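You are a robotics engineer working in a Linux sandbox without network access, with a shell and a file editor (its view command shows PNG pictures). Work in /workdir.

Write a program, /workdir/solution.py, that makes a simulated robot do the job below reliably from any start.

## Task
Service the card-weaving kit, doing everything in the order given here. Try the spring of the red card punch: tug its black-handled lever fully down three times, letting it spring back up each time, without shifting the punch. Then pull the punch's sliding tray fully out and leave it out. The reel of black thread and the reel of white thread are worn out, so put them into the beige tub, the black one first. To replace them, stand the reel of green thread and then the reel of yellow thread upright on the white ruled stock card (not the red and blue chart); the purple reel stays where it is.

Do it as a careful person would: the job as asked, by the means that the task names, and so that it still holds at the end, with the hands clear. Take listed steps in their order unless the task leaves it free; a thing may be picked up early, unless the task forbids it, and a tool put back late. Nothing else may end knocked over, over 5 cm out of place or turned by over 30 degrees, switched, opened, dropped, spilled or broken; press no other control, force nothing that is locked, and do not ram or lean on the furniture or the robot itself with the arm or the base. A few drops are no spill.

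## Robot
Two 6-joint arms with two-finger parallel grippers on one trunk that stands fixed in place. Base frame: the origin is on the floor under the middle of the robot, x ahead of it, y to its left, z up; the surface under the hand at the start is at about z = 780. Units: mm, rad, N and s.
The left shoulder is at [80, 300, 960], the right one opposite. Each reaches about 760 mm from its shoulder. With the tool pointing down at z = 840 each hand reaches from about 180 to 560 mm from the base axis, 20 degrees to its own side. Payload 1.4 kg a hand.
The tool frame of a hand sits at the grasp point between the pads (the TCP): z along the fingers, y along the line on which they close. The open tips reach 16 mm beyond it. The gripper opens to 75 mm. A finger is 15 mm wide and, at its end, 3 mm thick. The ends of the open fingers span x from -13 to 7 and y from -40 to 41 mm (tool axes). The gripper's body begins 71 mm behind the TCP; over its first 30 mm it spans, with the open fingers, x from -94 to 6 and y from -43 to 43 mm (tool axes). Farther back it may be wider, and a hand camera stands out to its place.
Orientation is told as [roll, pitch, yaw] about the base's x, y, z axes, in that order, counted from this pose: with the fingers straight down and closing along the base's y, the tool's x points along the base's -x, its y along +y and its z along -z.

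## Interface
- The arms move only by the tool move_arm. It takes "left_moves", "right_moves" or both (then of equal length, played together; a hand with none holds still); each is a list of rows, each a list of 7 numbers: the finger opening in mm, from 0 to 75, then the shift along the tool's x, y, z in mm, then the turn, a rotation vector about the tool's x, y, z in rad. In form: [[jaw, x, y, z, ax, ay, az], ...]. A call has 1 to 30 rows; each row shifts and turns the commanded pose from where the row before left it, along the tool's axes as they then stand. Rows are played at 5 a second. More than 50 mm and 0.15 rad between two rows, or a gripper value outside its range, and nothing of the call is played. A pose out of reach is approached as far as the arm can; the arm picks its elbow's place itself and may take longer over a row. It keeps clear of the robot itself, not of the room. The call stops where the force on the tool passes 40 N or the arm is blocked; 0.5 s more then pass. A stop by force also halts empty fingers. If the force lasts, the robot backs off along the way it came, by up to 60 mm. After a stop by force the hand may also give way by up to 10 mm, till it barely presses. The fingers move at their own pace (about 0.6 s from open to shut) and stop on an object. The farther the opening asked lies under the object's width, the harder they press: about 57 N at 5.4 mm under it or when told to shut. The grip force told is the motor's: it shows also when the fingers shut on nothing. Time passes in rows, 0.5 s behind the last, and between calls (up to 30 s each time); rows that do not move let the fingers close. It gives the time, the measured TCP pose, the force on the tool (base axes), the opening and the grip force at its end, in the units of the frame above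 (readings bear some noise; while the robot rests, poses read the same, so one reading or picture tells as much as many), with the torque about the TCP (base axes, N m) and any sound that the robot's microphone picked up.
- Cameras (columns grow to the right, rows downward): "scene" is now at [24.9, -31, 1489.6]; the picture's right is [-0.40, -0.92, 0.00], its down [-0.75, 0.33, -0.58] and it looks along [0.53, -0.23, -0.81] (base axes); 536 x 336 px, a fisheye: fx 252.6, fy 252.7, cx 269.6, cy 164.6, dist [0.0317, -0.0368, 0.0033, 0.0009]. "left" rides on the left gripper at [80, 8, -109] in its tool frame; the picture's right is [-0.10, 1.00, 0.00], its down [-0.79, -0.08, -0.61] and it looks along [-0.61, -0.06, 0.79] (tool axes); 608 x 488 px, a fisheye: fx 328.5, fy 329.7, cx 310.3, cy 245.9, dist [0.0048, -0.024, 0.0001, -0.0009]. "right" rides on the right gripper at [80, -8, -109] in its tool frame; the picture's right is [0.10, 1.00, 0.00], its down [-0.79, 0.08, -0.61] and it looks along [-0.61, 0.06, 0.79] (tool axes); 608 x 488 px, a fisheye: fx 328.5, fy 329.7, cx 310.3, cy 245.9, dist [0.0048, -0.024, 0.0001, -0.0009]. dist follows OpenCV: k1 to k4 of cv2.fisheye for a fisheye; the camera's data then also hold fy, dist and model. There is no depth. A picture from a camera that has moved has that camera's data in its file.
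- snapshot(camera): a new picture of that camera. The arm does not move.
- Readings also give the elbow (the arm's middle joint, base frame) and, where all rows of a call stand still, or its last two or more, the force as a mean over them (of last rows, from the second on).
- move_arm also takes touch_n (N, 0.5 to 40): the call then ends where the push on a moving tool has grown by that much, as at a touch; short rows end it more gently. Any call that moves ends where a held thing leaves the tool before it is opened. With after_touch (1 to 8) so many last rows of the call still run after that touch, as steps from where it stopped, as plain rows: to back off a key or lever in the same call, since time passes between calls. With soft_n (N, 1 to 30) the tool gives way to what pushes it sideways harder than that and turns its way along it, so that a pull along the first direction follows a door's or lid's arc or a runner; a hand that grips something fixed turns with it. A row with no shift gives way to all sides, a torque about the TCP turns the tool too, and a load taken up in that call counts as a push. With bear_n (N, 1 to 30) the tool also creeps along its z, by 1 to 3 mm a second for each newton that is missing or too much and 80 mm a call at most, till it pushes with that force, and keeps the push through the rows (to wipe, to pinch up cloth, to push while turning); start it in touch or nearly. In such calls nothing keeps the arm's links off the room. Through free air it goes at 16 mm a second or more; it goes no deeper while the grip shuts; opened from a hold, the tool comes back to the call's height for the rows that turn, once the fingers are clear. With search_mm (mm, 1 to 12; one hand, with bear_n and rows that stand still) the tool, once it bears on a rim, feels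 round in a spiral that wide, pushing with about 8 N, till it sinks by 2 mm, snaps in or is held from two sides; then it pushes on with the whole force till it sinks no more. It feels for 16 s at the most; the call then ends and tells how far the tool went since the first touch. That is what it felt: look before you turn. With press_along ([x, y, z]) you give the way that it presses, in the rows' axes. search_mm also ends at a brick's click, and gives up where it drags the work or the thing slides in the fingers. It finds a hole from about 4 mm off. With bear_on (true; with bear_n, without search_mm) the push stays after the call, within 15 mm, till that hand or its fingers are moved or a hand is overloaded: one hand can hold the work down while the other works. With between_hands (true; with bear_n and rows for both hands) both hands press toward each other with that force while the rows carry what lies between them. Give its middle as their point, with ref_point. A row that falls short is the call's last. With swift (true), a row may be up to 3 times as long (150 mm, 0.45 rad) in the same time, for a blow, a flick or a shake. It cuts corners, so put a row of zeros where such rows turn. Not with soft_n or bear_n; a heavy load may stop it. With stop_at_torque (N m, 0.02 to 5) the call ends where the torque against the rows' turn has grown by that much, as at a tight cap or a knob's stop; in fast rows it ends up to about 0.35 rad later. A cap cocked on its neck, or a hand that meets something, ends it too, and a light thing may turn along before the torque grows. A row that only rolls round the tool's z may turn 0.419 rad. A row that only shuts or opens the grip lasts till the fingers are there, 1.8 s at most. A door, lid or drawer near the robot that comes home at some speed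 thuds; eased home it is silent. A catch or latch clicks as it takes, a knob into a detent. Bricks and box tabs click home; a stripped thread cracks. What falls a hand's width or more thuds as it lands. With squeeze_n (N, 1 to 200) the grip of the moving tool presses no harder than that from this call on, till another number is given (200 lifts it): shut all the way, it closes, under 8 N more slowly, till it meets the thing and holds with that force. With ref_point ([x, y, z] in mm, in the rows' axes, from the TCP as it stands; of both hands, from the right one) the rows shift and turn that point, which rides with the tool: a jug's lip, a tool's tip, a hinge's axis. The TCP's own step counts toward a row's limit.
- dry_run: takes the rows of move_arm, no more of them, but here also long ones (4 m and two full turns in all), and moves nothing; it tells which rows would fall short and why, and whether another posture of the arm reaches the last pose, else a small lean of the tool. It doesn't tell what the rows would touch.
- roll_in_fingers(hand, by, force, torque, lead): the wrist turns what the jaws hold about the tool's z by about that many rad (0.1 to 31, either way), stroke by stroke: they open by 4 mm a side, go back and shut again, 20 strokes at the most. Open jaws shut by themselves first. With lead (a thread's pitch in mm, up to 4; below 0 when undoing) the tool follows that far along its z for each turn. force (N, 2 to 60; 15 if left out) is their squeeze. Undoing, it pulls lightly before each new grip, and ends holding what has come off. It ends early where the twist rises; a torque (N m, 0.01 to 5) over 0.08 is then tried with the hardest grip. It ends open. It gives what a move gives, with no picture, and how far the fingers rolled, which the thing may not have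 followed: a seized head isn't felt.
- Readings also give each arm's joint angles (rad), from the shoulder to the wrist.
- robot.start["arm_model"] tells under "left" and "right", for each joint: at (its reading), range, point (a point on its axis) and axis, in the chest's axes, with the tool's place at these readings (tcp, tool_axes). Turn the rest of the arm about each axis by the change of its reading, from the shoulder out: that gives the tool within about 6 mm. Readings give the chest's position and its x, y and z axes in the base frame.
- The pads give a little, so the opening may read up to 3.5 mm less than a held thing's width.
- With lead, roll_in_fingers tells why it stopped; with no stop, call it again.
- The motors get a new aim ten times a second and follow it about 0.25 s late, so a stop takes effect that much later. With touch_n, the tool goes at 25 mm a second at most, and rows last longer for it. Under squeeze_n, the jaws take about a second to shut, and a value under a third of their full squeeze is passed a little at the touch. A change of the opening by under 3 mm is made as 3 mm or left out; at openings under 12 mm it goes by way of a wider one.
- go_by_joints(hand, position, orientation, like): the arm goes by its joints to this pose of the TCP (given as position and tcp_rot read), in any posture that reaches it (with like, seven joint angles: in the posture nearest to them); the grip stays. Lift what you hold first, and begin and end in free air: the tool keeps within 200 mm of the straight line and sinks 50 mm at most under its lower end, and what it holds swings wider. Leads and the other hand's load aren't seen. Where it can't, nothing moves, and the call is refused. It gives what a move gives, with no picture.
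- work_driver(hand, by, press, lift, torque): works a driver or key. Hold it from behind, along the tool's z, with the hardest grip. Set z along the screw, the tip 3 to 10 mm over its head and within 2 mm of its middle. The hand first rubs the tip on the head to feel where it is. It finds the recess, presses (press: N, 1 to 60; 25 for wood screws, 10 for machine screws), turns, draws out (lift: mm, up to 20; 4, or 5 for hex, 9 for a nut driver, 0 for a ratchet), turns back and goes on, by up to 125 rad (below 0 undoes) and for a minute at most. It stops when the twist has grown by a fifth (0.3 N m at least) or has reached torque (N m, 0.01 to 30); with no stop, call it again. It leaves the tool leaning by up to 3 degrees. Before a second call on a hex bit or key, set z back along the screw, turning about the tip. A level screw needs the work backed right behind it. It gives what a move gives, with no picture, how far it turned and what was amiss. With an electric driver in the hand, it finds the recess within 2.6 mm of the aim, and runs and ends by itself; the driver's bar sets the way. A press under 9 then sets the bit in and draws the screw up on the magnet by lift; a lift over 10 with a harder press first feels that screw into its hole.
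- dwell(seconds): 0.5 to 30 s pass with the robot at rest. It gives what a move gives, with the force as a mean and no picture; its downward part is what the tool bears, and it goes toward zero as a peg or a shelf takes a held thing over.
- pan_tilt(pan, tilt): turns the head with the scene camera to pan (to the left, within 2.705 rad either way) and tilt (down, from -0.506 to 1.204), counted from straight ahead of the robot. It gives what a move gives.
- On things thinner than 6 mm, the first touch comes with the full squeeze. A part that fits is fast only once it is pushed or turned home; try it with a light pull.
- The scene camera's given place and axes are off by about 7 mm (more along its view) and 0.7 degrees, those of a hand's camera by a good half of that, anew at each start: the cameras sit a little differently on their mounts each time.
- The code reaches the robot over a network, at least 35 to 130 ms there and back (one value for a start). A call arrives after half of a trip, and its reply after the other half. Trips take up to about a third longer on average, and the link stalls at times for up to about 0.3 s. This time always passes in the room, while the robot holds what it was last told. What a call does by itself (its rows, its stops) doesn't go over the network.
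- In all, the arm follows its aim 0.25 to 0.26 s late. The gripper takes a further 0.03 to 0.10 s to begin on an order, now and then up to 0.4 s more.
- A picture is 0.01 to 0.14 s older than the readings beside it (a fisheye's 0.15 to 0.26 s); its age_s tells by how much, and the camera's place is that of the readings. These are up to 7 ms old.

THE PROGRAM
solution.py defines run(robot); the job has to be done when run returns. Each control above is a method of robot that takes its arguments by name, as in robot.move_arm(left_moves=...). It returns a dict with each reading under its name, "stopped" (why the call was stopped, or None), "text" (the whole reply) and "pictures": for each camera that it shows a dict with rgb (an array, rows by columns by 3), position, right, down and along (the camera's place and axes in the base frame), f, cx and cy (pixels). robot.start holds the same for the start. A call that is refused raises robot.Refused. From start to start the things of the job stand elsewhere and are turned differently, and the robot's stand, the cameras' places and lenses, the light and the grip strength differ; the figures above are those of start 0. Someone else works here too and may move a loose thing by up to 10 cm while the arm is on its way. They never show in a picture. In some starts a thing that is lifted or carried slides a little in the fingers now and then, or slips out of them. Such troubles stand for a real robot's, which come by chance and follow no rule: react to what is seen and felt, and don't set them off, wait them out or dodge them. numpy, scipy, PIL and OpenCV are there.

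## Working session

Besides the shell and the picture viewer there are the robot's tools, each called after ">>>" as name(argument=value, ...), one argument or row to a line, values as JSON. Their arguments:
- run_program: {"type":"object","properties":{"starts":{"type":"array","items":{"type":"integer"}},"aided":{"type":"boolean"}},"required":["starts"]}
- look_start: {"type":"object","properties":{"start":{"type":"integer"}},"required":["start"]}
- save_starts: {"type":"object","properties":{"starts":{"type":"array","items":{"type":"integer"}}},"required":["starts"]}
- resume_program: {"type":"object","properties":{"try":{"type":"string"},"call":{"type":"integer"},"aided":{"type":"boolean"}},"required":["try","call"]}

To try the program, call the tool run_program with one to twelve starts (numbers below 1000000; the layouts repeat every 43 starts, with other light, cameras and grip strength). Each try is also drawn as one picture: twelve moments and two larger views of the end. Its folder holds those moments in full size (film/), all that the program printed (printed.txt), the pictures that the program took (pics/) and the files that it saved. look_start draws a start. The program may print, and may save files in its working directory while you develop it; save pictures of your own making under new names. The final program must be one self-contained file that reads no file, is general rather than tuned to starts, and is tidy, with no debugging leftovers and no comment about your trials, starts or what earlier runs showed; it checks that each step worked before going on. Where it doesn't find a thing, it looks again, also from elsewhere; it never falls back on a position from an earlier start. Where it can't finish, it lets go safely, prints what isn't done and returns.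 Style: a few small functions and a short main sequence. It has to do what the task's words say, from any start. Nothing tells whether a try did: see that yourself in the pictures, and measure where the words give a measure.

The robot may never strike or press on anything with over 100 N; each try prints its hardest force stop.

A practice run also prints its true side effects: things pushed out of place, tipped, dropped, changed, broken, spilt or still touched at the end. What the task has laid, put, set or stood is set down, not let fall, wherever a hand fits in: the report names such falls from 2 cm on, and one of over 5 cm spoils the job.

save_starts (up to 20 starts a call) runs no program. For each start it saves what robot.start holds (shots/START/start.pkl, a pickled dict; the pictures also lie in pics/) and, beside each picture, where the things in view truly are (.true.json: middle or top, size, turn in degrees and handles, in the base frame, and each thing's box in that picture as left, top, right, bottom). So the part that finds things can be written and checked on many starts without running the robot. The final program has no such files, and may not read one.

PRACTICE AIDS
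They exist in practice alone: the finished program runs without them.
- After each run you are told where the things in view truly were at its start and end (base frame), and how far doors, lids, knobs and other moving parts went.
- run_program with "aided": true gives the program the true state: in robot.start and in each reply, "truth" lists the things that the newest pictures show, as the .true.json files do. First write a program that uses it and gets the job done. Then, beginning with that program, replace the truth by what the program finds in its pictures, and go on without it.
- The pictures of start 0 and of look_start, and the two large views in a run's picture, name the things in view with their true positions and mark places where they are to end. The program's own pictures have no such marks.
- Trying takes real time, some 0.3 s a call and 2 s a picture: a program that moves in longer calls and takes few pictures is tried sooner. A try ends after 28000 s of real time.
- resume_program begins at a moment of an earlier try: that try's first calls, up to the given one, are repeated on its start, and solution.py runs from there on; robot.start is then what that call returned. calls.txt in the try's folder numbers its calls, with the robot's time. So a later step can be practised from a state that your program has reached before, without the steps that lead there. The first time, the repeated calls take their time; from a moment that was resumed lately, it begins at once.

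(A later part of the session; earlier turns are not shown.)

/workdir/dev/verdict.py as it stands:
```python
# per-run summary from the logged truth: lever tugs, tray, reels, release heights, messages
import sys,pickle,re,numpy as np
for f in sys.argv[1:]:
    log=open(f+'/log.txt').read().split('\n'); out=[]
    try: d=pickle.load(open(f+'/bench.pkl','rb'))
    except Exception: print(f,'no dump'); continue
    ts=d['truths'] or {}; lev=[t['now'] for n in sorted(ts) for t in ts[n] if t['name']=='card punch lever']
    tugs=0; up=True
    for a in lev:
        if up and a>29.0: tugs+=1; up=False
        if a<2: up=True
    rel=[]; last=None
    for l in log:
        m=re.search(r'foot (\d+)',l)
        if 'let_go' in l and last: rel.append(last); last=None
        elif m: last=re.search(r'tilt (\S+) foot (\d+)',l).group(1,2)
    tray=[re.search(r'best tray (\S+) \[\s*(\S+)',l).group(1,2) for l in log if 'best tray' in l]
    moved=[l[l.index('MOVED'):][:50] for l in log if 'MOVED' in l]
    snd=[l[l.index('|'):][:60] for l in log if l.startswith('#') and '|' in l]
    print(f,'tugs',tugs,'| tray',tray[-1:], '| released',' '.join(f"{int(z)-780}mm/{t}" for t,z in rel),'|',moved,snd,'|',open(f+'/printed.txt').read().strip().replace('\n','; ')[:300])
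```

```bash
cd /workdir; cat src/f_bench.py
```

```text
# ---------------------------------------------------------------- the bench: what is where, and how to get there

GUESS, FOUND, LIKELY, SURE = 0.4, 0.55, 0.6, 0.65  # scores of a fit
LEVEL = X + Y
FLIP = about(X, np.pi)
# For the search of each thing: the grid's step and the turns that look different.
SEARCHES = {"punch": (16, np.arange(40) * np.pi / 20), "card": (12, np.arange(12) * np.pi / 12),
            "dish": (6, [0]), "tub": (10, [0]), **dict.fromkeys(REELS, (4, [0]))}
# Views that calibrate a hand: heading in the sweep, tilt, yaw, lean (degrees), reach and height over the table.
SURVEY = [(-32, 8, 10, 0, 330, 200), (-24, 32, 30, -12, 520, 190), (-12, 12, -35, 14, 390, 170),
          (0, 0, 50, 0, 280, 170), (2, 34, -10, 0, 540, 180), (14, 14, 30, -16, 400, 200),
          (24, 30, -35, 12, 490, 200), (32, 6, -15, 0, 330, 190)]
YAWS = rad(np.arange(0, 360, 10))


def upright(reel):
    return reel[2, 2] > 0.97


def facing(reel, direction):
    """A reel's pose, flipped if its z is against a direction."""
    return reel if reel[:3, 2] @ direction > 0 else reel @ FLIP


def resting(tilts, count):
    """Poses of a reel on the ground, tilted by so many degrees in count directions."""
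    yaw, tilt = grid(np.arange(count) * 2 * np.pi / count, rad(tilts)).T
    height = REEL_RADIUS * np.sin(tilt) + REEL_HALF * np.abs(np.cos(tilt))
    return rigid(np.outer(yaw, Z), np.outer(height, Z)) @ about(Y, tilt)


def spread(spots, turns):
    return (rigid(shift=spots)[:, None] @ turns).reshape(-1, 4, 4)


def apart(name, old, new):
    """How far a thing has moved, whichever way round it is."""
    ends = np.outer([20, -20], Z if name in REELS else X)
    return length(carry(old, ends)[:, None] - carry(new, ends)).min(1).max()


def whole(name):
    return "punch" if name in ("lever", "tray") else name


def way_in(goals, rise, slant, pitch=0.0, steps=4):
    """Paths (n, steps, 4, 4) that come down by rise to goal poses, from slant back and tilted further by pitch.

    They begin a little nearer to the robot, since the arm reaches less far higher up.
    """
    share, back, away = np.linspace(1, 0, steps)[:, None], np.cross(Z, goals[:, :3, 1]), place(goals) * LEVEL
    shift = share[..., None] * rise * (Z + np.reshape(slant, (-1, 1)) * back - 0.1 * away / length(away)[:, None])
    return (rigid(shift=shift) @ goals @ about(Y, -share * pitch)).swapaxes(0, 1)


class Bench:
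    """Both hands, their views so far, and the poses of the things."""

    def __init__(self, robot):
        self.robot, self.things, self.views, self.ties = robot, {}, [], []
        self.hands = [Hand(robot, side) for side in ("right", "left")]
        self.working, self.tugs, self.pulled, self.blanks = None, 0, 0.0, []
        self.upset, self.placed = set(), set()  # reels that may have fallen over, and those that were set down
        self.amiss = set()  # things that did not show at their places

    def nearest(self, point, hands=None):
        return min(hands or self.hands, key=lambda hand: length(point - hand.points[0]))

    def within(self, name, points):
        """Whether points lie over the inside of the tub or the dish."""
        if name not in self.things:
            return np.zeros(np.shape(points)[:-1], bool)
        return length((points - place(self.things[name]))[..., :2]) < {"tub": 55, "dish": 42}[name]

    def floor(self, points):
        return TABLE + 4 * (self.within("tub", points) | self.within("dish", points))

    def binned(self, name):
        return name in REELS and name in self.things and self.within("tub", place(self.things[name]))

    def note(self, name, pose):
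        """Take down a thing's new pose; its parts and what is in it go along."""
        for reel in filter(self.binned, REELS if name == "tub" else ()):
            self.things[reel] = rigid(shift=place(pose - self.things[name])) @ self.things[reel]
        self.things[name] = pose
        self.amiss.discard(name)
        if name == "punch":
            self.things.update(lever=pose @ lever_frame(0), tray=pose @ rigid(shift=TAB - self.pulled * X))

    def slide_tray(self, pulled):
        self.pulled = pulled
        self.note("punch", self.things["punch"])

    def vacant(self, name, spots):
        """The spots that no other thing of the same kind takes up."""
        kind, room = (REELS, 24) if name in REELS else (("tub", "dish", "card"), 70)
        for other in without(self.things, name).keys() & kind:
            spots = spots[length((spots - place(self.things[other]))[:, :2]) > room]
        return spots[~self.barren(name, spots)]

    def barren(self, name, points):
        """Whether the fingers have twice found no reel at points where it seemed to be."""
        blanks = np.reshape([spot for key, spot in self.blanks if key == name], (-1, 3))
        return (length((points[..., None, :] - blanks)[..., :2]) < 22).sum(-1) >= 2

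    def search(self, name, views, middle=None):
        """The best pose of a thing in views, around a point or anywhere in reach, and its score."""
        step, turns = SEARCHES[name]
        if middle is None:
            spots = grid(np.arange(-200, 950, step), np.arange(-1100, 1100, step), [TABLE])
            reach = np.min([length((spots - hand.points[0])[:, :2]) for hand in self.hands], 0)
            shown = np.any([length(spots - place(view.pose)) < 1.6 * view.range for view in views], 0)
            spots = spots[(reach > 200) & (reach < 780) & shown]
        else:
            far = 180 if name in self.upset else 130
            spots = grid(*(np.arange(m - far, m + far, step) for m in middle[:2]), [TABLE])
        spots = self.vacant(name, spots)
        if name in REELS:
            return self.search_reel(name, views, spots, name)
        pattern = "known punch" if name == "punch" and self.pulled else name
        return fit(pattern, views, spread(spots, about(Z, np.array(turns))), 0.08 * Z * (len(turns) > 1), step / 2 * LEVEL)

    def search_reel(self, name, views, spots, standing):
        """Look at spots for a reel that stands, by the pattern named, or else lies or leans on a vessel's wall."""
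        spots = spots * LEVEL + np.outer(self.floor(spots), Z)
        found = [fit(standing, views, spread(spots, resting([0], 1)), 0, 2 * LEVEL)]
        if found[0][1] < SURE and name in self.upset:
            lying = spread(spots, np.vstack([resting([90], 24)[:12], resting([180], 1)]))
            leaning = spread(spots[spots[:, 2] > TABLE], resting([25, 45, 65], 16))
            for pattern, poses, turn, shift, handicap in (("fallen ", lying, 0.08 * Z, 2 * LEVEL, 0.04),
                                                          ("fallen ", leaning, 0.12, 2, 0.05),
                                                          ("known ", leaning, 0.12, 2, 0.08)):
                if len(poses):
                    pose, score = fit(pattern + name, views, poses, turn, shift)
                    found.append((pose, score - handicap))  # so many poses fit more easily by chance
        return max(found, key=lambda each: each[1])

    def recent(self, name, count=1):
        """The last views, with what the other things and a reel in the hand hide of a thing."""
        things = without(self.things, whole(name))
        return [view.behind({**things, **view.carried}) for view in self.views[-count:] if view.tones is not None]

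    def fallen(self, name):
        return name in REELS and not upright(self.things[name])

    def refit(self, name, views):
        """The best pose of a known thing about its place, its score, and the score of the old pose."""
        old, fallen = self.things[name][None], self.fallen(name)
        pattern = ("fallen " if fallen else "known " if name in ("punch", *REELS) else "") + name
        turn = 0.03 * Z * (fallen or name in ("punch", "card"))
        return (*fit(pattern, views, old, turn, 4 * LEVEL, known=True), best(pattern, views, old, 0.5)[1])

    def update(self, name, roam):
        """Find a known thing again at its place or, if it may roam, around it; a fallen reel takes several views."""
        old, views = self.things[name], self.recent(name, 3 if self.fallen(name) else 1)
        if name in SEARCHES:
            pose, score, _ = self.refit(name, views)
            score *= not self.barren(name, place(pose))
            if self.fallen(name) or score < SURE:
                other, better = self.search(name, self.recent(name, 3 if name in self.upset else 1), place(old))
                if better > max(SURE, score + (0.04 if self.fallen(name) else 0.15)):
                    pose, score = facing(other, old[:3, 2]) if abs(other[2, 2]) < 0.9 else other, better * roam
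        else:
            across = Z if name == "lever" else Y
            pose, score = best(name, views, old @ rigid(shift=np.outer(np.arange(-10, 10, 0.5), across)))
        if score >= FOUND:
            self.note(name, pose)

    def seems_moved(self, name):
        """Check on a thing in passing. A small shift is taken down; a large one wants a proper look."""
        views = self.recent(name)
        pose, score, old_score = self.refit(name, views)
        if score >= max(FOUND, old_score) + 0.1:
            self.note(name, pose)
        return score < 0.49 and self.search(name, views, place(self.things[name]))[1] > LIKELY

    def look_in_tub(self, name):
        """See where a reel that is in the tub has come to rest."""
        spots = carry(self.things["tub"], grid(*[np.arange(-39, 40, 3)] * 2, [4]))
        spots = self.vacant(name, spots[length(spots - place(self.things["tub"])) < 39])
        pose, score = self.search_reel(name, self.recent(name), spots, "known " + name)
        if score >= FOUND:
            self.note(name, pose)
        return score >= FOUND

    def sight(self, name, eyes, point):
        """Clearance of the lines of sight from camera places to a point of a thing."""
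        line = rigid(shift=point + np.linspace(0.1, 0.9, 15)[:, None, None] * (eyes - point)).reshape(-1, 4, 4)
        return gaps(without(self.things, name), line, np.zeros((1, 4)))[1:].min(0, initial=99).reshape(15, -1).min(0)

    def look(self, hand):
        """Take a view and tie it to the earlier ones by the table's grain."""
        view = hand.view()
        view.find_grain()
        for other in sorted(self.views, key=lambda v: length(place(v.pose) - place(view.pose)))[:6]:
            shared = shared_grain(view, other)
            if shared:
                self.ties.append((view, other, *shared))
        self.views.append(view)
        if hand.tips is not None:
            calibrate(hand, self.views, self.ties)
        view.find_tones(300)
        return view

    def forget(self):
        """Drop the views so far, as out of date; only their grain is still of use."""
        for view in self.views:
            view.tones = view.matches = None

    def in_plain_view(self, name, view):
        point, eye = place(self.things[name]) + 20 * Z, place(view.pose)
        return (np.isfinite(view.read(view.tones, point[None, None])).all()
                and length(point - eye) < min(400, (eye[2] - point[2]) / 0.45)
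                and (name == "punch" or self.sight(name, eye[None], point)[0] > 8))

    def refresh(self, hand, wanted, roam=True):
        """Look, and bring the wanted thing and those in plain view up to date. Returns whether it was found."""
        view, before = self.look(hand), dict(self.things)
        hand.check_load()
        for name in [name for name in (*SEARCHES, "lever", "tray") if name in self.things]:
            if name == wanted:
                self.amiss.add(name)
                self.update(name, roam)
            elif self.binned(name):
                if wanted == "tub":
                    self.look_in_tub(name)
            elif name in SEARCHES and self.in_plain_view(name, view) and self.seems_moved(name):
                self.amiss.add(name)
        shift = place(self.things[wanted] - before[wanted])
        for name, old in before.items():  # a small shift is the hand's own error, which holds for the neighbours too
            if self.things[name] is old and length(shift) < 8 and length(place(old - before[wanted])) < 70:
                self.things[name] = rigid(shift=shift) @ old
        return wanted not in self.amiss

    def choose(self, hands, paths, costs, jaw, things, room=12.0, loads=None):
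        """Cost, hand and index of the cheapest path of tool poses (n, steps, 4, 4), given reach and clearance.

        loads: the pose in the tool's frame of the reel that is carried along each path. Where it is gripped,
        it may seem to overlap what it touches.
        """
        least, balls, goals = (np.inf, None, None), hand_balls(jaw), paths[:, -1]
        others = without(things, "gripped")
        overlap = np.minimum(gaps(others, things["gripped"][None], REEL_BALLS), 0) if "gripped" in things else 0
        for hand in hands:
            swing = np.abs(wrap(bearing(goals[:, :3, 1]) - np.pi / 2 - hand.heading(place(goals))))
            own = np.where(swing < 2.3, costs + 2 * swing + length(place(goals) - hand.points[0]) / 200, np.inf)
            for batch in np.array_split(np.argsort(own), len(own) // 400 + 1):
                worst = np.zeros((len(batch), 2))
                for step in range(paths.shape[1])[::-1]:
                    batch, worst = (each[own[batch] + worst.sum(1) < least[0]] for each in (batch, worst))
                    if not len(batch):
                        break
                    q, reached = hand.solve(paths[batch, step])
                    batch, worst, q = batch[reached], worst[reached], q[reached]
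                    cost = crowding(gaps(things, paths[batch, step], balls), room)
                    if loads is not None:
                        clear = gaps(others, paths[batch, step] @ loads[batch], REEL_BALLS) - overlap
                        cost += crowding(clear[1:] + 2, 9)
                    worst = np.maximum(worst, np.c_[cost, hand.strain(q)])
                total = own[batch] + worst.sum(1)
                if (total < least[0]).any():
                    least = total.min(), hand, batch[total.argmin()]
        if least[1] is None:
            raise Failed("no clear way within reach")
        return least

    def travel(self, hand, pose, pace=40.0):
        """Go to a tool pose by the joints, in an arch that clears the known things and, by its height, moved ones."""
        if self.working not in (None, hand):
            self.park(self.working)
        self.working = hand
        hand.settle()
        along = np.linspace(0, 1, 25)[:, None]
        line = hand.aim + along * (hand.solve(pose[None])[0][0] - hand.aim)
        arches = grid([0], -np.arange(0, 0.7, 0.06), [0, 0.25], [0], [0], [0])
        ways = np.clip(line + arches[:, None] * np.sin(np.pi * along) ** 0.5, *hand.limits.T)
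        poses, points = hand.tool(ways.reshape(-1, 6)), place(hand.tool(line))
        lack = np.zeros(len(ways))
        height = 30 if hand.held in ("green", "yellow") else 118  # low for a reel that is not to topple if it slips
        for things, wanted, climb in ((self.things, 28, 0.3), ({}, height, 1.2)):
            room = hand.room(things, poses).reshape(len(ways), -1)
            wanted = np.minimum(wanted, np.minimum(room[0, 0] + climb * length(points - points[0]),
                                                   room[0, -1] + climb * length(points - points[-1])))
            lack += np.maximum(wanted - 2 - room, 0).max(1) * (1 if things else 0.1)
        hand.glide(ways[lack.argmin(), 1:], pace)

    def around(self, hand, heading, reach, height):
        """A pose in the arm's own polar terms."""
        return rigid(heading * Z, [*hand.points[0, :2], TABLE + height]) @ rigid(shift=reach * X)

    def park(self, hand):
        self.working = None
        self.travel(hand, self.around(hand, rad(25) * np.sign(hand.points[0, 1]), 250, 210) @ attitude(0, rad(5)))
        self.working = None

    def survey(self, hand):
        """Sweep the table with a hand's camera, and calibrate the hand on those views."""
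        punch, outward, views = self.things["punch"], np.sign(hand.points[0, 1]), []
        middle = outward * np.clip(outward * (hand.heading(place(punch)) + bearing(punch[:3, 0])) / 2, -0.35, 1.0)
        for heading, tilt, yaw, lean, reach, height in SURVEY:
            pose = self.around(hand, middle + rad(heading), reach, height) @ attitude(rad(yaw), rad(tilt), rad(lean))
            while hand.room(self.things, pose[None])[0] < 55:
                pose = rigid(shift=10 * Z - 10 * about(Z, middle + rad(heading))[:3, 0]) @ pose
            self.travel(hand, pose)
            views.append(self.look(hand))
        hand.tips = np.array([find_fingertip(views, uv) for uv in views[0].pixels(FINGERTIPS, hand.lens())])
        calibrate(hand, self.views, self.ties)

    def view_point(self, hands, name, point, side, slant=0.2):
        """Bring a hand's camera to where it sees a point, from the side and slant asked if it can. Returns the hand."""
        yaw, tilt, distance = grid(YAWS, rad(np.arange(0, 56, 5)), [155, 210]).T
        poses = rigid(shift=point) @ attitude(yaw, tilt) @ rigid(shift=np.outer(distance, (0.1, 0, -1)))
        hidden = np.maximum(15 - self.sight(name, place(poses @ hands[0].lens()), point), 0)
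        costs = 8 * np.abs(tilt - slant) + 8 * np.abs(wrap(yaw - self.nearest(point, hands).heading(point) - side))
        _, hand, index = self.choose(hands, poses[:, None], costs + distance / 50 + 2 * hidden, OPEN, self.things, room=50)
        self.travel(hand, poses[index])
        return hand

    def peer(self, name):
        """Look for a reel straight down into the tub; rolled sideways, a hand gets its camera over a far one too."""
        tub = place(self.things["tub"])
        hand = self.nearest(tub)
        tilt, roll, back = grid(rad(np.arange(25, 56, 5)), rad([-110, -90, 90, 110]), np.arange(0, 121, 15)).T
        turns = attitude(hand.heading(tub), tilt) @ about(Z, roll)
        eyes = carry(rigid(hand.heading(tub) * Z, tub), 270 * Z - np.outer(back, X))
        poses = rigid(shift=eyes - place(turns @ hand.lens())) @ turns
        _, _, index = self.choose([hand], poses[:, None], 10 * tilt + (back / 25) ** 2, OPEN, self.things, room=40)
        self.travel(hand, poses[index])
        self.look(hand)
        return self.look_in_tub(name)

    def find_top(self, name):
        """Look at one end of a fallen reel, to tell by the hole which end is its top."""
        point = place(self.things[name])
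        hand = self.nearest(point)
        axis = facing(self.things[name], hand.points[0] - point)[:3, 2]
        side, slant = (0, 0.2) if axis[2] > 0.7 else (wrap(bearing(-axis) - hand.heading(point)), 0.7)
        if not self.refresh(self.view_point(self.hands, name, point, side, slant), name):
            raise Failed(f"the {name} reel is not where it seemed to be")
        view = self.views[-1]
        reel = facing(self.things[name], place(view.pose) - point)
        end = view.read(view.tones, carry(reel, grid(range(-5, 6), range(-5, 6), [REEL_HALF]))[None])[..., 0]
        self.things[name] = reel if np.median(end) - end.min() > 0.24 else reel @ FLIP

    def inspect(self, name):
        """Look at a thing afresh; if it is not about its old place, from other sides and then all over."""
        part, name, first = name, whole(name), len(self.views)
        hands = [hand for hand in self.hands if hand.held] or self.hands
        for side in (0, 0.8, -0.8):
            hand = self.view_point(hands, part, place(self.things[part]) + 15 * Z, side)
            if self.refresh(hand, name):
                return
            if side and self.locate(name, self.recent(name, len(self.views) - first), place(self.things[name])):
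                return
            if side:
                self.upset.add(name)
        self.hunt(name, hands, first)

    def locate(self, name, views, middle=None, least=LIKELY):
        """Search for a thing in several views. Returns whether it was found."""
        pose, score = self.search(name, views, middle)
        if score >= least:
            self.note(name, pose)
        return score >= least

    def hunt(self, name, hands, first):
        """Sweep all that the hands reach for a thing. A reel that was lost and shows nowhere may be in the tub."""
        for hand in hands:
            for heading in rad(np.array([45, 20, -5, -30, -55, -80])) * -np.sign(hand.points[0, 1]):
                for reach in (420, 600):
                    with contextlib.suppress(Failed):
                        self.view_point([hand], name, place(self.around(hand, heading, reach, 40)), 0)
                    self.look(hand)
                if self.locate(name, self.views[-4:]):
                    return
        lost = name in REELS and name in self.things
        if not (lost and (self.binned(name) or self.peer(name)) or self.locate(name, self.views[first:], least=FOUND)):
            raise Failed(f"the {name} {'reel ' * (name in REELS)}is nowhere to be seen")

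    def glance(self, pan):
        """A view from the head."""
        self.robot.pan_tilt(pan=pan, tilt=0.9)
        self.robot.dwell(seconds=0.5)
        view = View(self.robot.snapshot(camera="scene")["pictures"]["scene"])
        view.find_tones(900)
        return view

    def explore(self):
        """Find the punch from the head, then calibrate both hands and find everything with them."""
        for hand in self.hands:
            hand.glide(hand.solve((rigid(shift=[-30, 0, 70]) @ hand.tool())[None])[0])
            self.park(hand)
        views = [self.glance(pan) for pan in (0, -0.7)]
        if not (self.locate("punch", views)
                or self.locate("punch", views + [self.glance(pan) for pan in (-1.4, 0.7, 1.4)], least=GUESS)):
            raise Failed("the punch is nowhere to be seen")
        for hand in self.hands:
            self.survey(hand)
        self.hands = [hand for hand in self.hands if sum(tie[0].hand is hand for tie in self.ties) >= 6]
        if not self.hands:
            raise Failed("the table's grain is too faint to steer by")
        for name in SEARCHES:
            middle = place(self.things[name]) if name in self.things else None
            if not self.locate(name, self.views, middle) and name != "purple":
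                self.hunt(name, self.hands, 0)

    def approach(self, name, plan):
        """Hover at the start of a planned path till a look shows nothing moved. Returns the hand and the path.

        That look may be a poor one, so what seems amiss in it is inspected, and trusted if it proves to be in place.
        """
        trusted = set()
        for turn in range(6):
            hand, path, jaw = plan()
            before = dict(self.things)
            self.travel(hand, path[0], 25 if hand.held else 40)
            if not hand.held:
                hand.grip(jaw)
            hand.steer(path[0], 5)
            self.refresh(hand, name, roam=False)
            watched = before.keys() if turn < 3 else {name}
            amiss, self.amiss = (self.amiss & watched) - trusted, set()
            for key in sorted(amiss):
                self.inspect(whole(key))
            moved = [key for key in watched if apart(key, before[key], self.things[key]) > 8]
            if not amiss and not moved:
                return hand, rigid(shift=place(self.things[name] - before[name])) @ path
            trusted.update(key for key in amiss if key in SEARCHES and key not in moved)
        raise Failed(f"could not get over the {name}")

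    def withdraw(self, hand):
        """Back a hand out of wherever it is, by the clearest way up."""
        rise = 120 if self.within("tub", place(hand.tool())) else 50
        slant, pitch = grid([0, 0.15, 0.3, 0.6, 1.5], [0, 0.2]).T
        ways = way_in(np.tile(hand.tool(), (len(slant), 1, 1)), rise, slant, pitch, 6)[:, -2::-1]
        poses = ways.reshape(-1, 4, 4)
        room = np.where(hand.solve(poses)[1], np.minimum(hand.room(self.things, poses), 15), -20)
        for pose in ways[room.reshape(len(ways), -1).sum(1).argmax()]:
            hand.steer(pose)
```

```bash
cd /workdir; cat src/g_job.py
```

```text
# ---------------------------------------------------------------- the punch

STROKE = rad(3)  # by which the lever is turned at a time
LEVER_JAW, TRAY_JAW = 66, 62
TRAY_PULL = 8.0  # well short of what would drag the punch


def plan_lever(bench):
    """The way to the handle (3 poses) and down its arc.

    One finger goes over the handle and one under it, like a wrench, since the wrist is too soft for a sideways pull.
    """
    roll, swing, slope = rad(grid([-90, 90], np.arange(-40, 41, 5), np.arange(0, 17, 2))).T
    share = np.linspace(0, 1, 4)
    holds = attitude(swing[:, None], np.pi / 2 + np.outer(slope, 1 - share)) @ about(Z, roll[:, None])
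    arcs = bench.things["lever"] @ about(Y, -LEVER_TRAVEL * share) @ rigid(shift=-HANDLE * X) @ holds @ rigid(shift=3 * X)
    paths = np.concatenate([arcs[:, :1] @ rigid(shift=np.outer([-84, -56, -28], Z)), arcs], 1)
    costs = 5 * np.abs(swing) + 15 * slope
    _, hand, index = bench.choose(bench.hands, paths, costs, LEVER_JAW, without(bench.things, "lever"))
    return hand, paths[index], LEVER_JAW


def lever_angle(bench, hand):
    """How far down the lever is, going by the hand that holds it."""
    x, _, z = place(np.linalg.inv(bench.things["lever"]) @ hand.tool())
    return np.arctan2(-z, -x)


def pull_down(bench, hand, count):
    """Turn the gripped lever till more force takes it no farther, then yield to its spring."""
    rest, force, thrust, way = bench.things["lever"], 2.5, 3.0, []
    while len(way) < 18 and hand.width() > 12:
        way.append(hand.q)
        if len(way) in (3, 5):  # the grip tightens as the hand comes into line with the handle
            hand.grip(0, 12 * len(way))
        angle = lever_angle(bench, hand)
        if angle > LEVER_TRAVEL - rad(1.5):
            bench.tugs = count
        lever = rest @ about(Y, -angle)
        inward, _, up = lever[:3, :3].T
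        lacking = hand.haul(rest @ about(Y, -STROKE) @ np.linalg.inv(rest) @ hand.tool(), thrust * inward - force * up, -up,
                            place(np.linalg.inv(hand.tool()) @ lever @ rigid(shift=-385 * X)))
        if bench.tugs == count and lever_angle(bench, hand) < angle + STROKE / 3:
            break
        force = min(force + 0.65 + np.clip(lacking, -1, 0.6), 11)
        thrust = np.clip(thrust + 0.5 * hand.told("wrist_force") @ inward, -5, 12)  # so as not to drag the punch
    hand.glide(way[min(4, len(way) - 1):][::-1], 10)


def tug_lever(bench, count):
    """Grip the handle, pull it fully down and let it spring back."""
    if bench.tugs >= count:
        return
    hand, path = bench.approach("lever", lambda: plan_lever(bench))
    try:
        if hand.follow(path[1:4], 3) and 14 < hand.grip(0, 15) < 34:
            pull_down(bench, hand, count)
    finally:
        hand.grip(OPEN)
        hand.steer(path[0])
    if bench.tugs < count:
        bench.inspect("tray")  # shows the whole punch
        raise Failed("the lever was missed or did not go fully down")


def see_lever_up(bench):
    """The look before each tug shows that the lever is up; this is the look after the last."""
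    bench.approach("lever", lambda: plan_lever(bench))


def plan_tray(bench):
    """The way to the tab (4 poses), out along the runner, and up (1 pose)."""
    tab, left = bench.things["tray"], TRAY_TRAVEL - bench.pulled
    first, last, swing, roll, hurry, height = grid(rad(np.arange(25, 62, 3)), rad(np.arange(10, 50, 5)),
                                                   rad([-10, 0, 10]), rad([-15, 0, 15]), [1, 1.5], [0, 3, 6]).T
    share = np.linspace(0, 1, 7)
    tilts = first[:, None] + (last - first)[:, None] * np.minimum(hurry[:, None] * share, 1)
    pulls = (tab @ rigid(shift=np.outer(height, Z))[:, None] @ rigid(shift=np.outer(-left * share, X))
             @ attitude(swing[:, None], tilts) @ about(Z, roll[:, None]) @ rigid(shift=(2, 0, -6)))
    paths = np.concatenate([way_in(pulls[:, 0], 42, 0.6)[:, :-1], pulls, way_in(pulls[:, -1], 45, 0)[:, :1]], 1)
    costs = 6 * np.abs(first - last) + 2 * np.abs(first - 0.7) + 30 * np.abs(swing) + 20 * np.abs(roll) + hurry + height / 4
    _, hand, index = bench.choose(bench.hands, paths, costs, TRAY_JAW, without(bench.things, "tray"), room=15)
    return hand, paths[index], TRAY_JAW


def draw_out(hand, runner, out):
    """Take the gripped tray along the runner's poses and on, till a firm pull takes it no farther."""
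    force = 2.5
    for pose in runner:
        force = min(force + np.clip(hand.haul(pose, force * out, out), 0, 1.5), TRAY_PULL)
    for _ in range(8):
        force, beyond = min(force + 1.5, TRAY_PULL), place(hand.tool() - runner[-1]) @ out
        if beyond > 25 or hand.width() < 26:
            break
        hand.haul(rigid(shift=(beyond + 5) * out) @ runner[-1], force * out, out)
        if force == TRAY_PULL and place(hand.tool() - runner[-1]) @ out < beyond + 0.7:
            break
    hand.haul(hand.tool(), 0 * out, out)


def tray_is_out(bench):
    """Look from above how far out the tray is."""
    bench.inspect("tray")
    punch = bench.things["punch"]
    slides = punch @ rigid(shift=TAB - grid(np.arange(TRAY_TRAVEL + 1), np.arange(-3, 4), [0]))
    tab, score = best("tray", bench.views[-1:], slides)
    if score >= GUESS:
        pulled = place(slides[0] - tab) @ punch[:3, 0]
        bench.slide_tray(pulled if pulled > 10 else 0)  # a shut tray's place is better known from the punch
    return score >= GUESS and bench.pulled > TRAY_TRAVEL - 5


def pull_tray(bench):
    """Pinch the tray's tab, draw it to its stop and see that it stays there."""
    if tray_is_out(bench):
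        return
    hand, path = bench.approach("tray", lambda: plan_tray(bench))
    if not hand.follow(path[1:4], 2) or not 26 < hand.grip(0, 15) < 44:
        raise Failed("the tray's tab was missed")
    bench.slide_tray(TRAY_TRAVEL)
    draw_out(hand, path[4:-1], -bench.things["punch"][:3, 0])
    hand.grip(TRAY_JAW)
    hand.steer(path[-1])
    if not tray_is_out(bench):
        raise Failed("the tray is not fully out")


# ---------------------------------------------------------------- the reels

PICK_JAW, TIGHT_JAW = 46, 36
RELEASE_JAW = {"tub": TIGHT_JAW, "card": PICK_JAW}


def standing_error(bench, hand, axes):
    """The least lean at which a hand can set a reel on the card, for each of its axes in the tool's frame."""
    yaw, tilt = grid(YAWS, rad(np.arange(-45, 51, 5))).T
    poses = rigid(shift=place(bench.things["card"]) + 50 * Z) @ attitude(yaw, tilt)
    ups = poses[hand.solve(poses)[1], 2, :3]
    return np.arccos((axes @ ups.T).max(1, initial=-1).clip(-1, 1))


def plan_pick(bench, name, goal):
    """The way to a reel, for a hand and in a hold that can take it to its goal."""
    reel = bench.things[name]
    axis, stands = reel[:3, 2], abs(reel[2, 2]) > 0.97
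    yaw, tilt, lean = grid(YAWS, rad(np.arange(0 if upright(reel) else -45, 56, 5)), rad(np.arange(-24, 25, 8))).T
    turns = attitude(yaw, tilt, lean)
    askew = np.abs(turns[:, :3, 1] @ axis)
    fair = askew < (0.42 if stands else 0.15)
    turns, costs = turns[fair], (4 * np.abs(tilt - 0.25) + 6 * np.abs(lean) + 25 * askew)[fair]
    which, along, slant = grid(np.arange(len(turns)), [4, 9, 13] if stands else [18], [0, 0.4]).T
    which = which.astype(int)
    spots = place(reel) - np.outer(np.copysign(along, turns[which, :3, 2] @ axis), axis)  # the nearer flange is gripped
    goals = rigid(shift=spots) @ turns[which] @ rigid(shift=(2, 0, -9) if stands else (0, 0, -10))
    costs = costs[which] + np.abs(along - 9 * (goal == "tub")) / 3 + 2 * slant
    paths, loads, options = way_in(goals, 52, slant), np.linalg.inv(goals) @ reel, []
    things = {**without(bench.things, name), "gripped": reel}
    for jaw in (PICK_JAW, TIGHT_JAW):
        for hand in bench.hands:
            if goal == "card":
                extra = 400 * standing_error(bench, hand, axis @ turns[:, :3, :3])[which] ** 2
            else:
                extra = max(0, length((place(bench.things["tub"]) - hand.points[0])[:2]) - 600)
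            with contextlib.suppress(Failed):
                options.append(bench.choose([hand], paths, costs + extra, jaw, things, loads=loads))
        if options:
            _, hand, index = min(options, key=lambda option: option[0])
            return hand, paths[index], jaw
    raise Failed(f"no way to grip the {name} reel")


def on_card(bench, hand):
    """Tool axes that hold the reel upright and spots that leave room for a second, each with their costs.

    A fallen reel that the wrist cannot right at once is laid down with its top towards the arm, for a second go.
    """
    card, up = bench.things["card"], hand.load[:3, 2]
    yaw, off = grid(YAWS, rad([-90, *range(-10, 11, 5), 90])).T
    turns = attitude(yaw, np.arctan2(-up[0], -up[2]) + off, np.arcsin(up[1]))
    away = turns[:, :3, :3] @ up @ about(Z, hand.heading(place(card)))[:3, 0]
    spots = grid([-38, -30, -15, 0, 15, 30, 38], [-12, 0, 12], [0])
    return (turns, (400 + 8 * away) * off ** 2,
            carry(card, spots), np.abs(np.abs(spots[:, 0]) - 30) / 5 + np.abs(spots[:, 1]) / 4)


def in_tub(bench, hand):
    """Tool axes, and spots as low in the tub as the hand may get and to one side, each with their costs."""
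    middle = place(bench.things["tub"])
    yaw, tilt, lean = rad(grid(np.arange(-45, 46, 15), np.arange(10, 56, 5), [-16, -8, 0, 8, 16])).T
    spots = np.vstack([ring(radius, z, count) for radius, count in ((27, 16), (14, 6)) for z in range(2, 39, 4)])
    spots = spots[spots[:, 0] > -15]
    return (attitude(hand.heading(middle) + yaw, tilt, lean), 4 * np.abs(tilt - 0.25) + 4 * np.abs(lean),
            carry(rigid(hand.heading(middle) * Z, middle), spots), (spots[:, 2] / 5) ** 2 - np.minimum(np.abs(spots[:, 1]), 19))


def plan_put(bench, hand, goal):
    """The way to set the held reel down on the card or in the tub."""
    turns, turn_costs, spots, spot_costs = (on_card if goal == "card" else in_tub)(bench, hand)
    spots[:, 2] += bench.floor(spots) - TABLE
    feet = place(turns @ hand.load)
    feet[:, 2] = carry(turns @ hand.load, REEL_BALLS[:, :3])[..., 2].min(1)
    goals = spread(spots, rigid(shift=-feet) @ turns)
    paths = way_in(goals, 33, 0.1) if goal == "card" else way_in(goals, 115, 0.05, 0.1, 7)
    things = {"binned" if bench.binned(name) else name: pose for name, pose in bench.things.items()}
    _, _, index = bench.choose([hand], paths, np.add.outer(spot_costs, turn_costs).ravel(), RELEASE_JAW[goal], things,
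                               room=10, loads=np.broadcast_to(hand.load, goals.shape))
    return hand, paths[index], hand.jaw


def pick(bench, name, goal):
    """Grip a reel and lift it. Returns the hand."""
    hand, path = bench.approach(name, lambda: plan_pick(bench, name, goal))
    bench.upset.add(name)
    jaw = hand.jaw
    if not hand.follow(path[1:], 1.6) or not NO_REEL < hand.grip(0, 20) < 36:
        if hand.width() < NO_REEL:
            bench.blanks.append((name, place(bench.things[name])))
        hand.grip(jaw)
        hand.rise(path)
        raise Failed(f"the {name} reel was missed")
    hand.held, hand.load, hand.way_back = name, np.linalg.inv(hand.tool()) @ bench.things.pop(name), path
    hand.load[1, 3] = 0  # the fingers have centred it
    bench.placed.discard(name)
    hand.rise(path[1:] if goal == "card" else path)
    bench.look(hand)
    hand.check_load()
    return hand


def let_go(bench, hand, jaw):
    bench.things[hand.held], hand.held, hand.load = hand.tool() @ hand.load, None, None
    hand.grip(jaw)
    bench.forget()


def set_down(bench, hand, path, jaw, feel):
    """Bring the held reel down a path, feel for the ground if asked, let go and back off."""
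    hand.follow(path[1:], 2)
    for _ in range(4 * feel):
        if hand.borne() < TOUCH - 1:
            hand.steer(rigid(shift=-3 * Z) @ hand.tool())
    hand.check_load()
    if hand.tool()[2, 3] > path[-1, 2, 3] + REEL_HALF:  # more than a reel can slide in the fingers
        bench.things["snag"] = rigid(shift=place(hand.tool() @ hand.load) - 2 * REEL_HALF * Z)
        raise Failed(f"the {hand.held} reel met something on its way down")
    let_go(bench, hand, jaw)
    hand.rise(path)
    hand.grip(OPEN)


def put(bench, hand, goal):
    name = hand.held
    try:
        hand, path = bench.approach(goal, lambda: plan_put(bench, hand, goal))
    finally:
        bench.things.pop("snag", None)
    set_down(bench, hand, path, RELEASE_JAW[goal], feel=goal == "card")
    bench.placed.add(name)


def arrived(bench, name, goal):
    """Look whether a reel is in the tub, or stands wholly on the card; one that fell there is to be set down anew."""
    bench.inspect(goal)
    if not (bench.binned(name) and (bench.look_in_tub(name) or bench.peer(name))):
        bench.inspect(name)
    if goal == "tub":
        return bench.binned(name)
    if bench.fallen(name):
        bench.find_top(name)
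    x, y, _ = np.abs(place(np.linalg.inv(bench.things["card"]) @ bench.things[name]))
    return name in bench.placed and upright(bench.things[name]) and x < 63.5 - REEL_RADIUS and y < 38 - REEL_RADIUS


def free_black(bench):
    """If the black reel has fallen so near the white one that no finger fits in, let that one wait on the card."""
    if bench.fallen("black") and length(place(bench.things["black"] - bench.things["white"])) < 50:
        try:
            plan_pick(bench, "black", "tub")
        except Failed:
            move_reel(bench, "white", "card")
            bench.inspect("black")


def move_reel(bench, name, goal):
    """Take a reel to its goal, unless it is there, and see that it has arrived."""
    hand = bench.working
    if hand and hand.held not in (None, name):  # one that was being set aside
        put(bench, hand, "card")
    if not (hand and hand.held):
        if arrived(bench, name, goal):
            return
        if name == "black":
            free_black(bench)
        hand = pick(bench, name, goal)
    put(bench, hand, goal)
    if not arrived(bench, name, goal):
        raise Failed(f"the {name} reel is not where it was put")


# ---------------------------------------------------------------- the job

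def recover(bench):
    """After a mishap, free the working hand; a reel that it still holds stays in it."""
    hand = bench.working
    if hand is None:
        return
    hand.reading = bench.robot.dwell(seconds=1.5)
    hand.settle()
    if hand.held and hand.width() < NO_REEL:
        name = hand.held
        let_go(bench, hand, PICK_JAW)
        below = place(bench.things[name])
        bench.things[name] = rigid(shift=[*below[:2], bench.floor(below) + REEL_HALF])
    elif not hand.held:
        hand.grip(max(hand.jaw, hand.width() + 16))
    bench.withdraw(hand)


def retry(bench, step, *arguments):
    for left in range(6)[::-1]:
        bench.forget()
        try:
            if left == 2:  # something may not be where it is taken to be
                for name in ("punch", "dish", "tub", "card"):
                    bench.inspect(name)
            return step(bench, *arguments)
        except (Failed, bench.robot.Refused) as trouble:
            print(trouble)
            with contextlib.suppress(Failed, bench.robot.Refused):
                recover(bench)
            if not left:
                raise


def clear_hands(bench):
    """Take a reel that is still held back to where it came from, and draw the hand away."""
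    hand = bench.working
    if hand and hand.held:
        bench.travel(hand, hand.way_back[0], 25)
        set_down(bench, hand, hand.way_back, PICK_JAW, feel=True)
    if hand:
        bench.park(hand)


STEPS = [
    ("the first tug at the lever", tug_lever, 1),
    ("the second tug", tug_lever, 2),
    ("the third tug", tug_lever, 3),
    ("seeing the lever spring back", see_lever_up),
    ("pulling the tray out", pull_tray),
    ("the black reel into the tub", move_reel, "black", "tub"),
    ("the white reel into the tub", move_reel, "white", "tub"),
    ("the green reel onto the card", move_reel, "green", "card"),
    ("the yellow reel onto the card", move_reel, "yellow", "card"),
    ("seeing that the green reel still stands there", move_reel, "green", "card"),
]


def run(robot):
    bench, left = Bench(robot), list(STEPS)
    try:
        bench.explore()
        while left:
            retry(bench, *left[0][1:])
            left.pop(0)
    except (Failed, robot.Refused) as trouble:
        print(f"Stopped: {trouble}. Not done: {', '.join(step[0] for step in left)}.")
    with contextlib.suppress(Failed, robot.Refused):
        retry(bench, clear_hands)
```

```bash
cd /workdir; cat tmp/drop2.py; cat dev/spy.py; python3 dev/verdict.py runs/066_start10[4-8]
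```

```text
_S['marks']=1; _play0=Hand.play; _dice=[]; _todo={}
def _drop(self, path, **o):
    if not _dice:
        _dice.append(np.random.default_rng(int(abs(_S['start']['right_position'][0]*1000+_S['start']['left_position'][1]*77)))); d=_dice[0]
        for pair in (['black','white'],['green','yellow']):
            a,b=d.permutation(pair); _todo[str(a)]=['drop',int(d.choice([2,3,4,4,4,4,6]))]; _todo[str(b)]=['slide',4]
    d=_dice[0]
    if self.held and not o:
        job=_todo[self.held]; job[1]-=1
        if job[1]==0 and job[0]=='slide':
            s,a=d.uniform(3,10),d.uniform(-0.25,0.25); L('== SLIDE',self.held,s,a)
            up=self.tool()[2,:3]*(1,0,1); self.load=about(Y,a)@rigid(shift=s*up)@self.load
        elif job[1]==0:
            k=int(d.integers(1,len(path)+1)); L('== DROP',self.held,k,len(path))
            _play0(self,path[:k])
            if self.held in ('green','yellow') and d.random()<0.6:
                p=self.tool(); opts=np.array([rigid(shift=12*Z)@p@about(a,s) for a,s in ((Y,-0.6),(X,0.6),(X,-0.6))]); q,ok=self.solve(opts)
                ok&=self.room(_S['bench'].things,opts)>8
                if ok.any(): self.glide([q[d.choice(np.flatnonzero(ok))]],20)
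            self.jaw=34; _play0(self,[self.aim]*3); self.jaw=0; _play0(self,[self.aim]*4)
            raise Failed('emulated slip of '+self.held)
    _play0(self,path,**o)
Hand.play=_drop
_patch(Bench,'peer',lambda r,t,b,n: L(f"   peer {n} {r}"))


# ---- development logging
import sys, time, pickle, traceback
np.set_printoptions(precision=1, suppress=True, linewidth=200)
_log = open('log.txt', 'w'); _S = dict(n=0, bench=None, pics=0, clock=0)
def L(*a): print(*a, file=_log, flush=True)
def _att(p, h):
    yaw = bearing(p[:3, 1]) - np.pi / 2; q = np.linalg.inv(about(Z, yaw)) @ p
    return f"{place(p)} y{np.degrees(wrap(yaw - h.heading(place(p)))):.0f} t{np.degrees(np.arctan2(-p[2,0], -p[2,2])):.0f} l{np.degrees(np.arcsin(p[2,1])):.0f}"
def _where():
    f = sys._getframe(2); names = []
    while f:
        n = f.f_code.co_name
        if n == 'run': break
        if n not in ('play', 'glide', 'call', 'retry', '<lambda>', 'wrapper'): names.append(n)
        f = f.f_back
    return '>'.join(names[::-1])
def _truth(r, h, q):
    out = ''
    for t in r.get('truth', ()):
        old = _S.setdefault('seen', {}).setdefault(t['name'], t['centre'])
        if t['name'] in ('waste tub', 'bead dish', 'card punch', 'pasteboard stock card') and length(np.subtract(old, t['centre'])) > 1.5:
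            out += f" MOVED {t['name']} {np.subtract(t['centre'], old)}"; _S['seen'][t['name']] = t['centre']
    reels = [t for t in r.get('truth', ()) if t['name'] == 'thread spool']
    if h.held and reels:
        est = h.tool(q) @ h.load; t = min(reels, key=lambda t: length(t['centre'] - place(est) + _S.get('gauge', 0)))
        if _S.get('heldname') != (h.held, id(h.load)): _S['heldname'] = (h.held, id(h.load)); _S['gauge'] = (place(est) - t['centre']) * (1, 1, 0)
        out += f" in hand {(t['centre'] + _S['gauge'] - place(est)) @ h.tool(q)[:3, :3]} tilt {t.get('tilt')}/{np.degrees(np.arccos(min(1, abs(est[2, 2])))):.0f} foot {t['foot_top_z'][0]:.0f}"
    return out
class _Spy:
    def __init__(s, robot): s._r = robot; s.start = robot.start; s.Refused = robot.Refused
    def __getattr__(s, name):
        def call(**k):
            r = getattr(s._r, name)(**k); _S['n'] += 1
            b = _S['bench']
            if name == 'snapshot':
                _S['pics'] += 1; L(f"#{_S['n']} picture {_S['pics']} {k['camera']} {_where()}")
                if 'truth' in r: _S.setdefault('truths', {})[_S['n']] = r['truth']
            elif name == 'move_arm' and b:
                side = 'left' if 'left_moves' in k else 'right'; h = _S['hands'][side]; _S['clock'] = r['clock']
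                q = np.array(r[side + '_joint angles'])[JOINTS] + h.slack
                L(f"#{_S['n']} {r['clock']:.0f}s {_where()} {side[0]} n{len(k[side + '_moves'])} {_att(h.tool(q), h)} F{np.array(r[side + '_wrist_force'])} w{r[side + '_gripper_width']} g{r[side + '_grip_force']}"
                  + (f" STOP {r['stopped']}" if r['stopped'] else '') + ''.join(' |' + l for l in r['text'].split('\n') if 'sound' in l.lower() or 'heard' in l.lower()) + _truth(r, h, q))
                if 'truth' in r: _S.setdefault('truths', {})[_S['n']] = r['truth']
            return r
        return call
def _patch(owner, name, after):
    old = getattr(owner, name) if isinstance(owner, type) else owner[name]
    def wrapper(*a, **k):
        t = time.process_time(); r = old(*a, **k); after(r, time.process_time() - t, *a, **k); return r
    setattr(owner, name, wrapper) if isinstance(owner, type) else owner.__setitem__(name, wrapper)
def _init(r, t, b, robot): _S['bench'] = b; _S['hands'] = {h.side: h for h in b.hands}
_patch(Bench, '__init__', _init)
def _fit(r, t, name, views, poses, *a, **k):
    b = _S["bench"]; old = b.things.get(name.split()[-1])
    L(f"   fit {name} v{len(views)} n{len(poses)} {place(r[0])} yaw{np.degrees(bearing(r[0][:3,0])):.0f} up{r[0][2,2]:.2f} s{r[1]:.2f}" + (f" moved {place(r[0]) - place(old)}" if old is not None else '') + f" {t:.1f}s")
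_patch(globals(), 'fit', _fit)
for _n in ('plan_lever', 'plan_tray', 'plan_pick', 'plan_put'):
    _patch(globals(), _n, lambda r, t, *a, _n=_n, **k: L(f"   {_n} {[x for x in a if isinstance(x, str)]} {r[0].side} {_att(r[1][0], r[0])} .. {_att(r[1][3], r[0])} .. {_att(r[1][-1], r[0])} {t:.1f}s"))
def _look(r, t, b, hand):
    r.log = dict(n=_S['n'], things=dict(b.things), tool=hand.tool(), load=hand.load, held=hand.held, pose=r.pose.copy())
    L(f"   view {len(b.views) - 1} ties {sum(x[0] is r for x in b.ties)} {t:.1f}s")
_patch(Bench, 'look', _look)
_patch(Bench, 'update', lambda r, t, b, name, *a, **k: L(f"   AMISS {name}") if name in b.amiss else 0)
_patch(Bench, 'seems_moved', lambda r, t, b, name, *a, **k: L(f"   AMISS in passing {name}") if r else 0)
def _play(r, t, h, path, **k):
    _S.setdefault('plays', []).append(dict(n=_S['n'], side=h.side, aim=h.aim.copy(), q=h.q - h.slack, F=h.told('wrist_force'), T=h.told('torque'), where=_where()))
    L(f"      lag {1000 * (h.aim - h.q + h.slack)} T{h.told('torque') * 10}") if _S.get('verbose') and 'survey' not in _where() else 0
_patch(Hand, 'play', _play); _S['verbose'] = 0
def _dump(name):
    b = _S['bench']; index = {id(v): i for i, v in enumerate(b.views)}
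    views = [{**{k: x for k, x in v.__dict__.items() if k not in ('hand', 'tones', 'matches')}, 'side': v.hand.side} for v in b.views]
    for v in views: v['rgb'] = cv2.imencode('.png', v['rgb'])[1]; v['free'] = cv2.imencode('.png', v['free'])[1]
    hands = {s: {k: x for k, x in h.__dict__.items() if k not in ('robot', 'reading')} for s, h in _S['hands'].items()}
    rest = {k: x for k, x in b.__dict__.items() if k not in ('robot', 'views', 'ties', 'hands', 'working')}
    pickle.dump(dict(start=_S['start'], views=views, things=b.things, plays=_S.get('plays'), truths=_S.get('truths'), n=_S['n'], rest=rest, hands=hands,
                     sides=[h.side for h in b.hands], working=b.working and b.working.side,
                     ties=[(index[id(a)], index[id(c)], r, s) for a, c, r, s in b.ties]), open(name, 'wb'))
def _restore(robot, file):
    d = pickle.load(open(file, 'rb')); now = robot.start; robot.start = _S['start'] = d['start']; b = Bench(robot); H = _S['hands']
    for s, h in H.items(): h.__dict__.update(d['hands'][s]); h.reading = now
    b.__dict__.update(d['rest']); b.hands = [H[s] for s in d['sides']]; b.working = H.get(d['working']); _S['n'] = d['n']
    for x in d['views']:
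        v = View.__new__(View); v.__dict__.update(x); v.hand = H[x['side']]; v.tones = None
        v.rgb = cv2.imdecode(x['rgb'], 1); v.free = cv2.imdecode(x['free'], 0); b.views.append(v)
    b.ties = [(b.views[a], b.views[c], r, s) for a, c, r, s in d['ties']]
    return b
def _mark(r, t, *a, **k):
    if _S.get('marks'): _dump(f"state{_S['n']}.pkl"); L(f"== state {_S['n']}")
_patch(Bench, 'explore', _mark); _patch(globals(), 'retry', _mark)
_run = run
def run(robot):
    t = time.process_time(); _S['start'] = robot.start
    try:
        _run(_Spy(robot))
    except Exception:
        print(traceback.format_exc()[-400:]); L(traceback.format_exc())
    print(f"calls {_S['n']} pictures {_S['pics']} cpu {time.process_time() - t:.0f} MB {__import__('resource').getrusage(0).ru_maxrss // 1024}")
    _dump('bench.pkl')
runs/066_start104 tugs 3 | tray [] | released -2mm/90/44 25mm/17/16 1mm/1/10 1mm/0/0 1mm/0/0 | [] ['|heard: thud in hand [102.4 -87.6  96.2] tilt 90/44 foot 778'] | emulated slip of black; emulated slip of yellow; calls 413 pictures 59 cpu 88 MB 493
runs/066_start105 tugs 3 | tray [] | released 1mm/44/0 2mm/21/11 4mm/16/20 1mm/0/0 1mm/0/0 1mm/0/9 | ['MOVED waste tub [2. 2. 0.] in hand [ 0.1 -3.1  1. ', 'MOVED waste tub [6. 2. 0.] in hand [ 0.3 -3.6  0.1'] [] | emulated slip of black; emulated slip of green; calls 457 pictures 63 cpu 92 MB 497
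runs/066_start106 tugs 3 | tray [] | released 4mm/0/1 1mm/0/13 38mm/71/69 32mm/33/24 1mm/0/1 0mm/91/33 1mm/3/2 | ['MOVED bead dish [-1. -1.  1.]', 'MOVED bead dish [-2.  0. -1.] in hand [ 0.4 -0.4  ', 'MOVED bead dish [-6.  1.  0.] in hand [0.4 1.5 2.3', 'MOVED waste tub [2. 0. 0.] in hand [-0.6  4.4  0.5', 'MOVED waste tub [3. 3. 0.] in hand [-0.8 -0.1 -0.5', 'MOVED waste tub [4. 1. 0.] in hand [-1.2 -0.1 -0.3'] [] | emulated slip of black; no way to grip the black reel; no way to grip the black reel; no way to grip the black reel; no way to grip the black reel; emulated slip of yellow; calls 601 pictures 84 cpu 135 MB 500
runs/066_start107 tugs 3 | tray [] | released 1mm/90/26 10mm/17/18 1mm/0/11 -6mm/90/32 1mm/1/0 | ['MOVED waste tub [1. 2. 0.] in hand [ 45.5 -33.5 11'] ['|heard: thud MOVED waste tub [1. 2. 0.] in hand [ 45.5 -33.5'] | emulated slip of black; emulated slip of yellow; calls 389 pictures 57 cpu 83 MB 487
runs/066_start108 tugs 3 | tray [] | released 25mm/34/26 4mm/0/23 1mm/0/1 -3mm/91/32 1mm/1/2 | ['MOVED waste tub [0. 2. 0.]', 'MOVED bead dish [-3. -4.  0.] in hand [0.8 0.2 1.2', 'MOVED waste tub [0. 2. 0.] in hand [ 90.1 -15.6  8', 'MOVED waste tub [4. 1. 0.]', 'MOVED waste tub [-3. -3.  5.]', 'MOVED waste tub [-4. -1.  4.]', 'MOVED waste tub [-8. -6. -9.]', 'MOVED waste tub [ 3.  1. -1.]', 'MOVED waste tub [ 2. -1.  0.]', 'MOVED waste tub [2. 0. 0.]', 'MOVED waste tub [-7. -3.  7.]', 'MOVED waste tub [-1. -1.  2.]', 'MOVED waste tub [-3.  0. -8.]', 'MOVED waste tub [ 4.  1. -1.]', 'MOVED waste tub [2. 0. 0.]', 'MOVED waste tub [-5. -3.  5.]', 'MOVED waste tub [-4. -1.  5.]', 'MOVED waste tub [-4.  1. -9.]'] ['|heard: thud MOVED waste tub [0. 2. 0.] in hand [ 90.1 -15.6'] | emulated slip of white; emulated slip of yellow; the yellow reel was missed; the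 yellow reel was missed; the yellow reel was missed; calls 503 pictures 76 cpu 130 MB 463
```

```bash
cd /workdir; grep -n "==" runs/066_start106/log.txt | head -80; wc -l runs/066_start106/log.txt runs/066_start108/log.txt; cat runs/066_start106/printed.txt | head -30
```

```text
66:== state 59
98:== state 88
131:== state 118
159:== state 143
167:== state 148
209:== state 182
246:== DROP black 6 6
307:== SLIDE white 8.99467099660228 0.24834688714780367
555:== state 398
643:== state 448
673:== SLIDE green 4.200882386060616 0.02494065038933274
703:== state 492
748:== DROP yellow 4 5
849:== state 592
863:== state 600
865:== state 601
   865 runs/066_start106/log.txt
   774 runs/066_start108/log.txt
  1639 total
emulated slip of black
no way to grip the black reel
no way to grip the black reel
no way to grip the black reel
no way to grip the black reel
emulated slip of yellow
calls 601 pictures 84 cpu 135 MB 500
```

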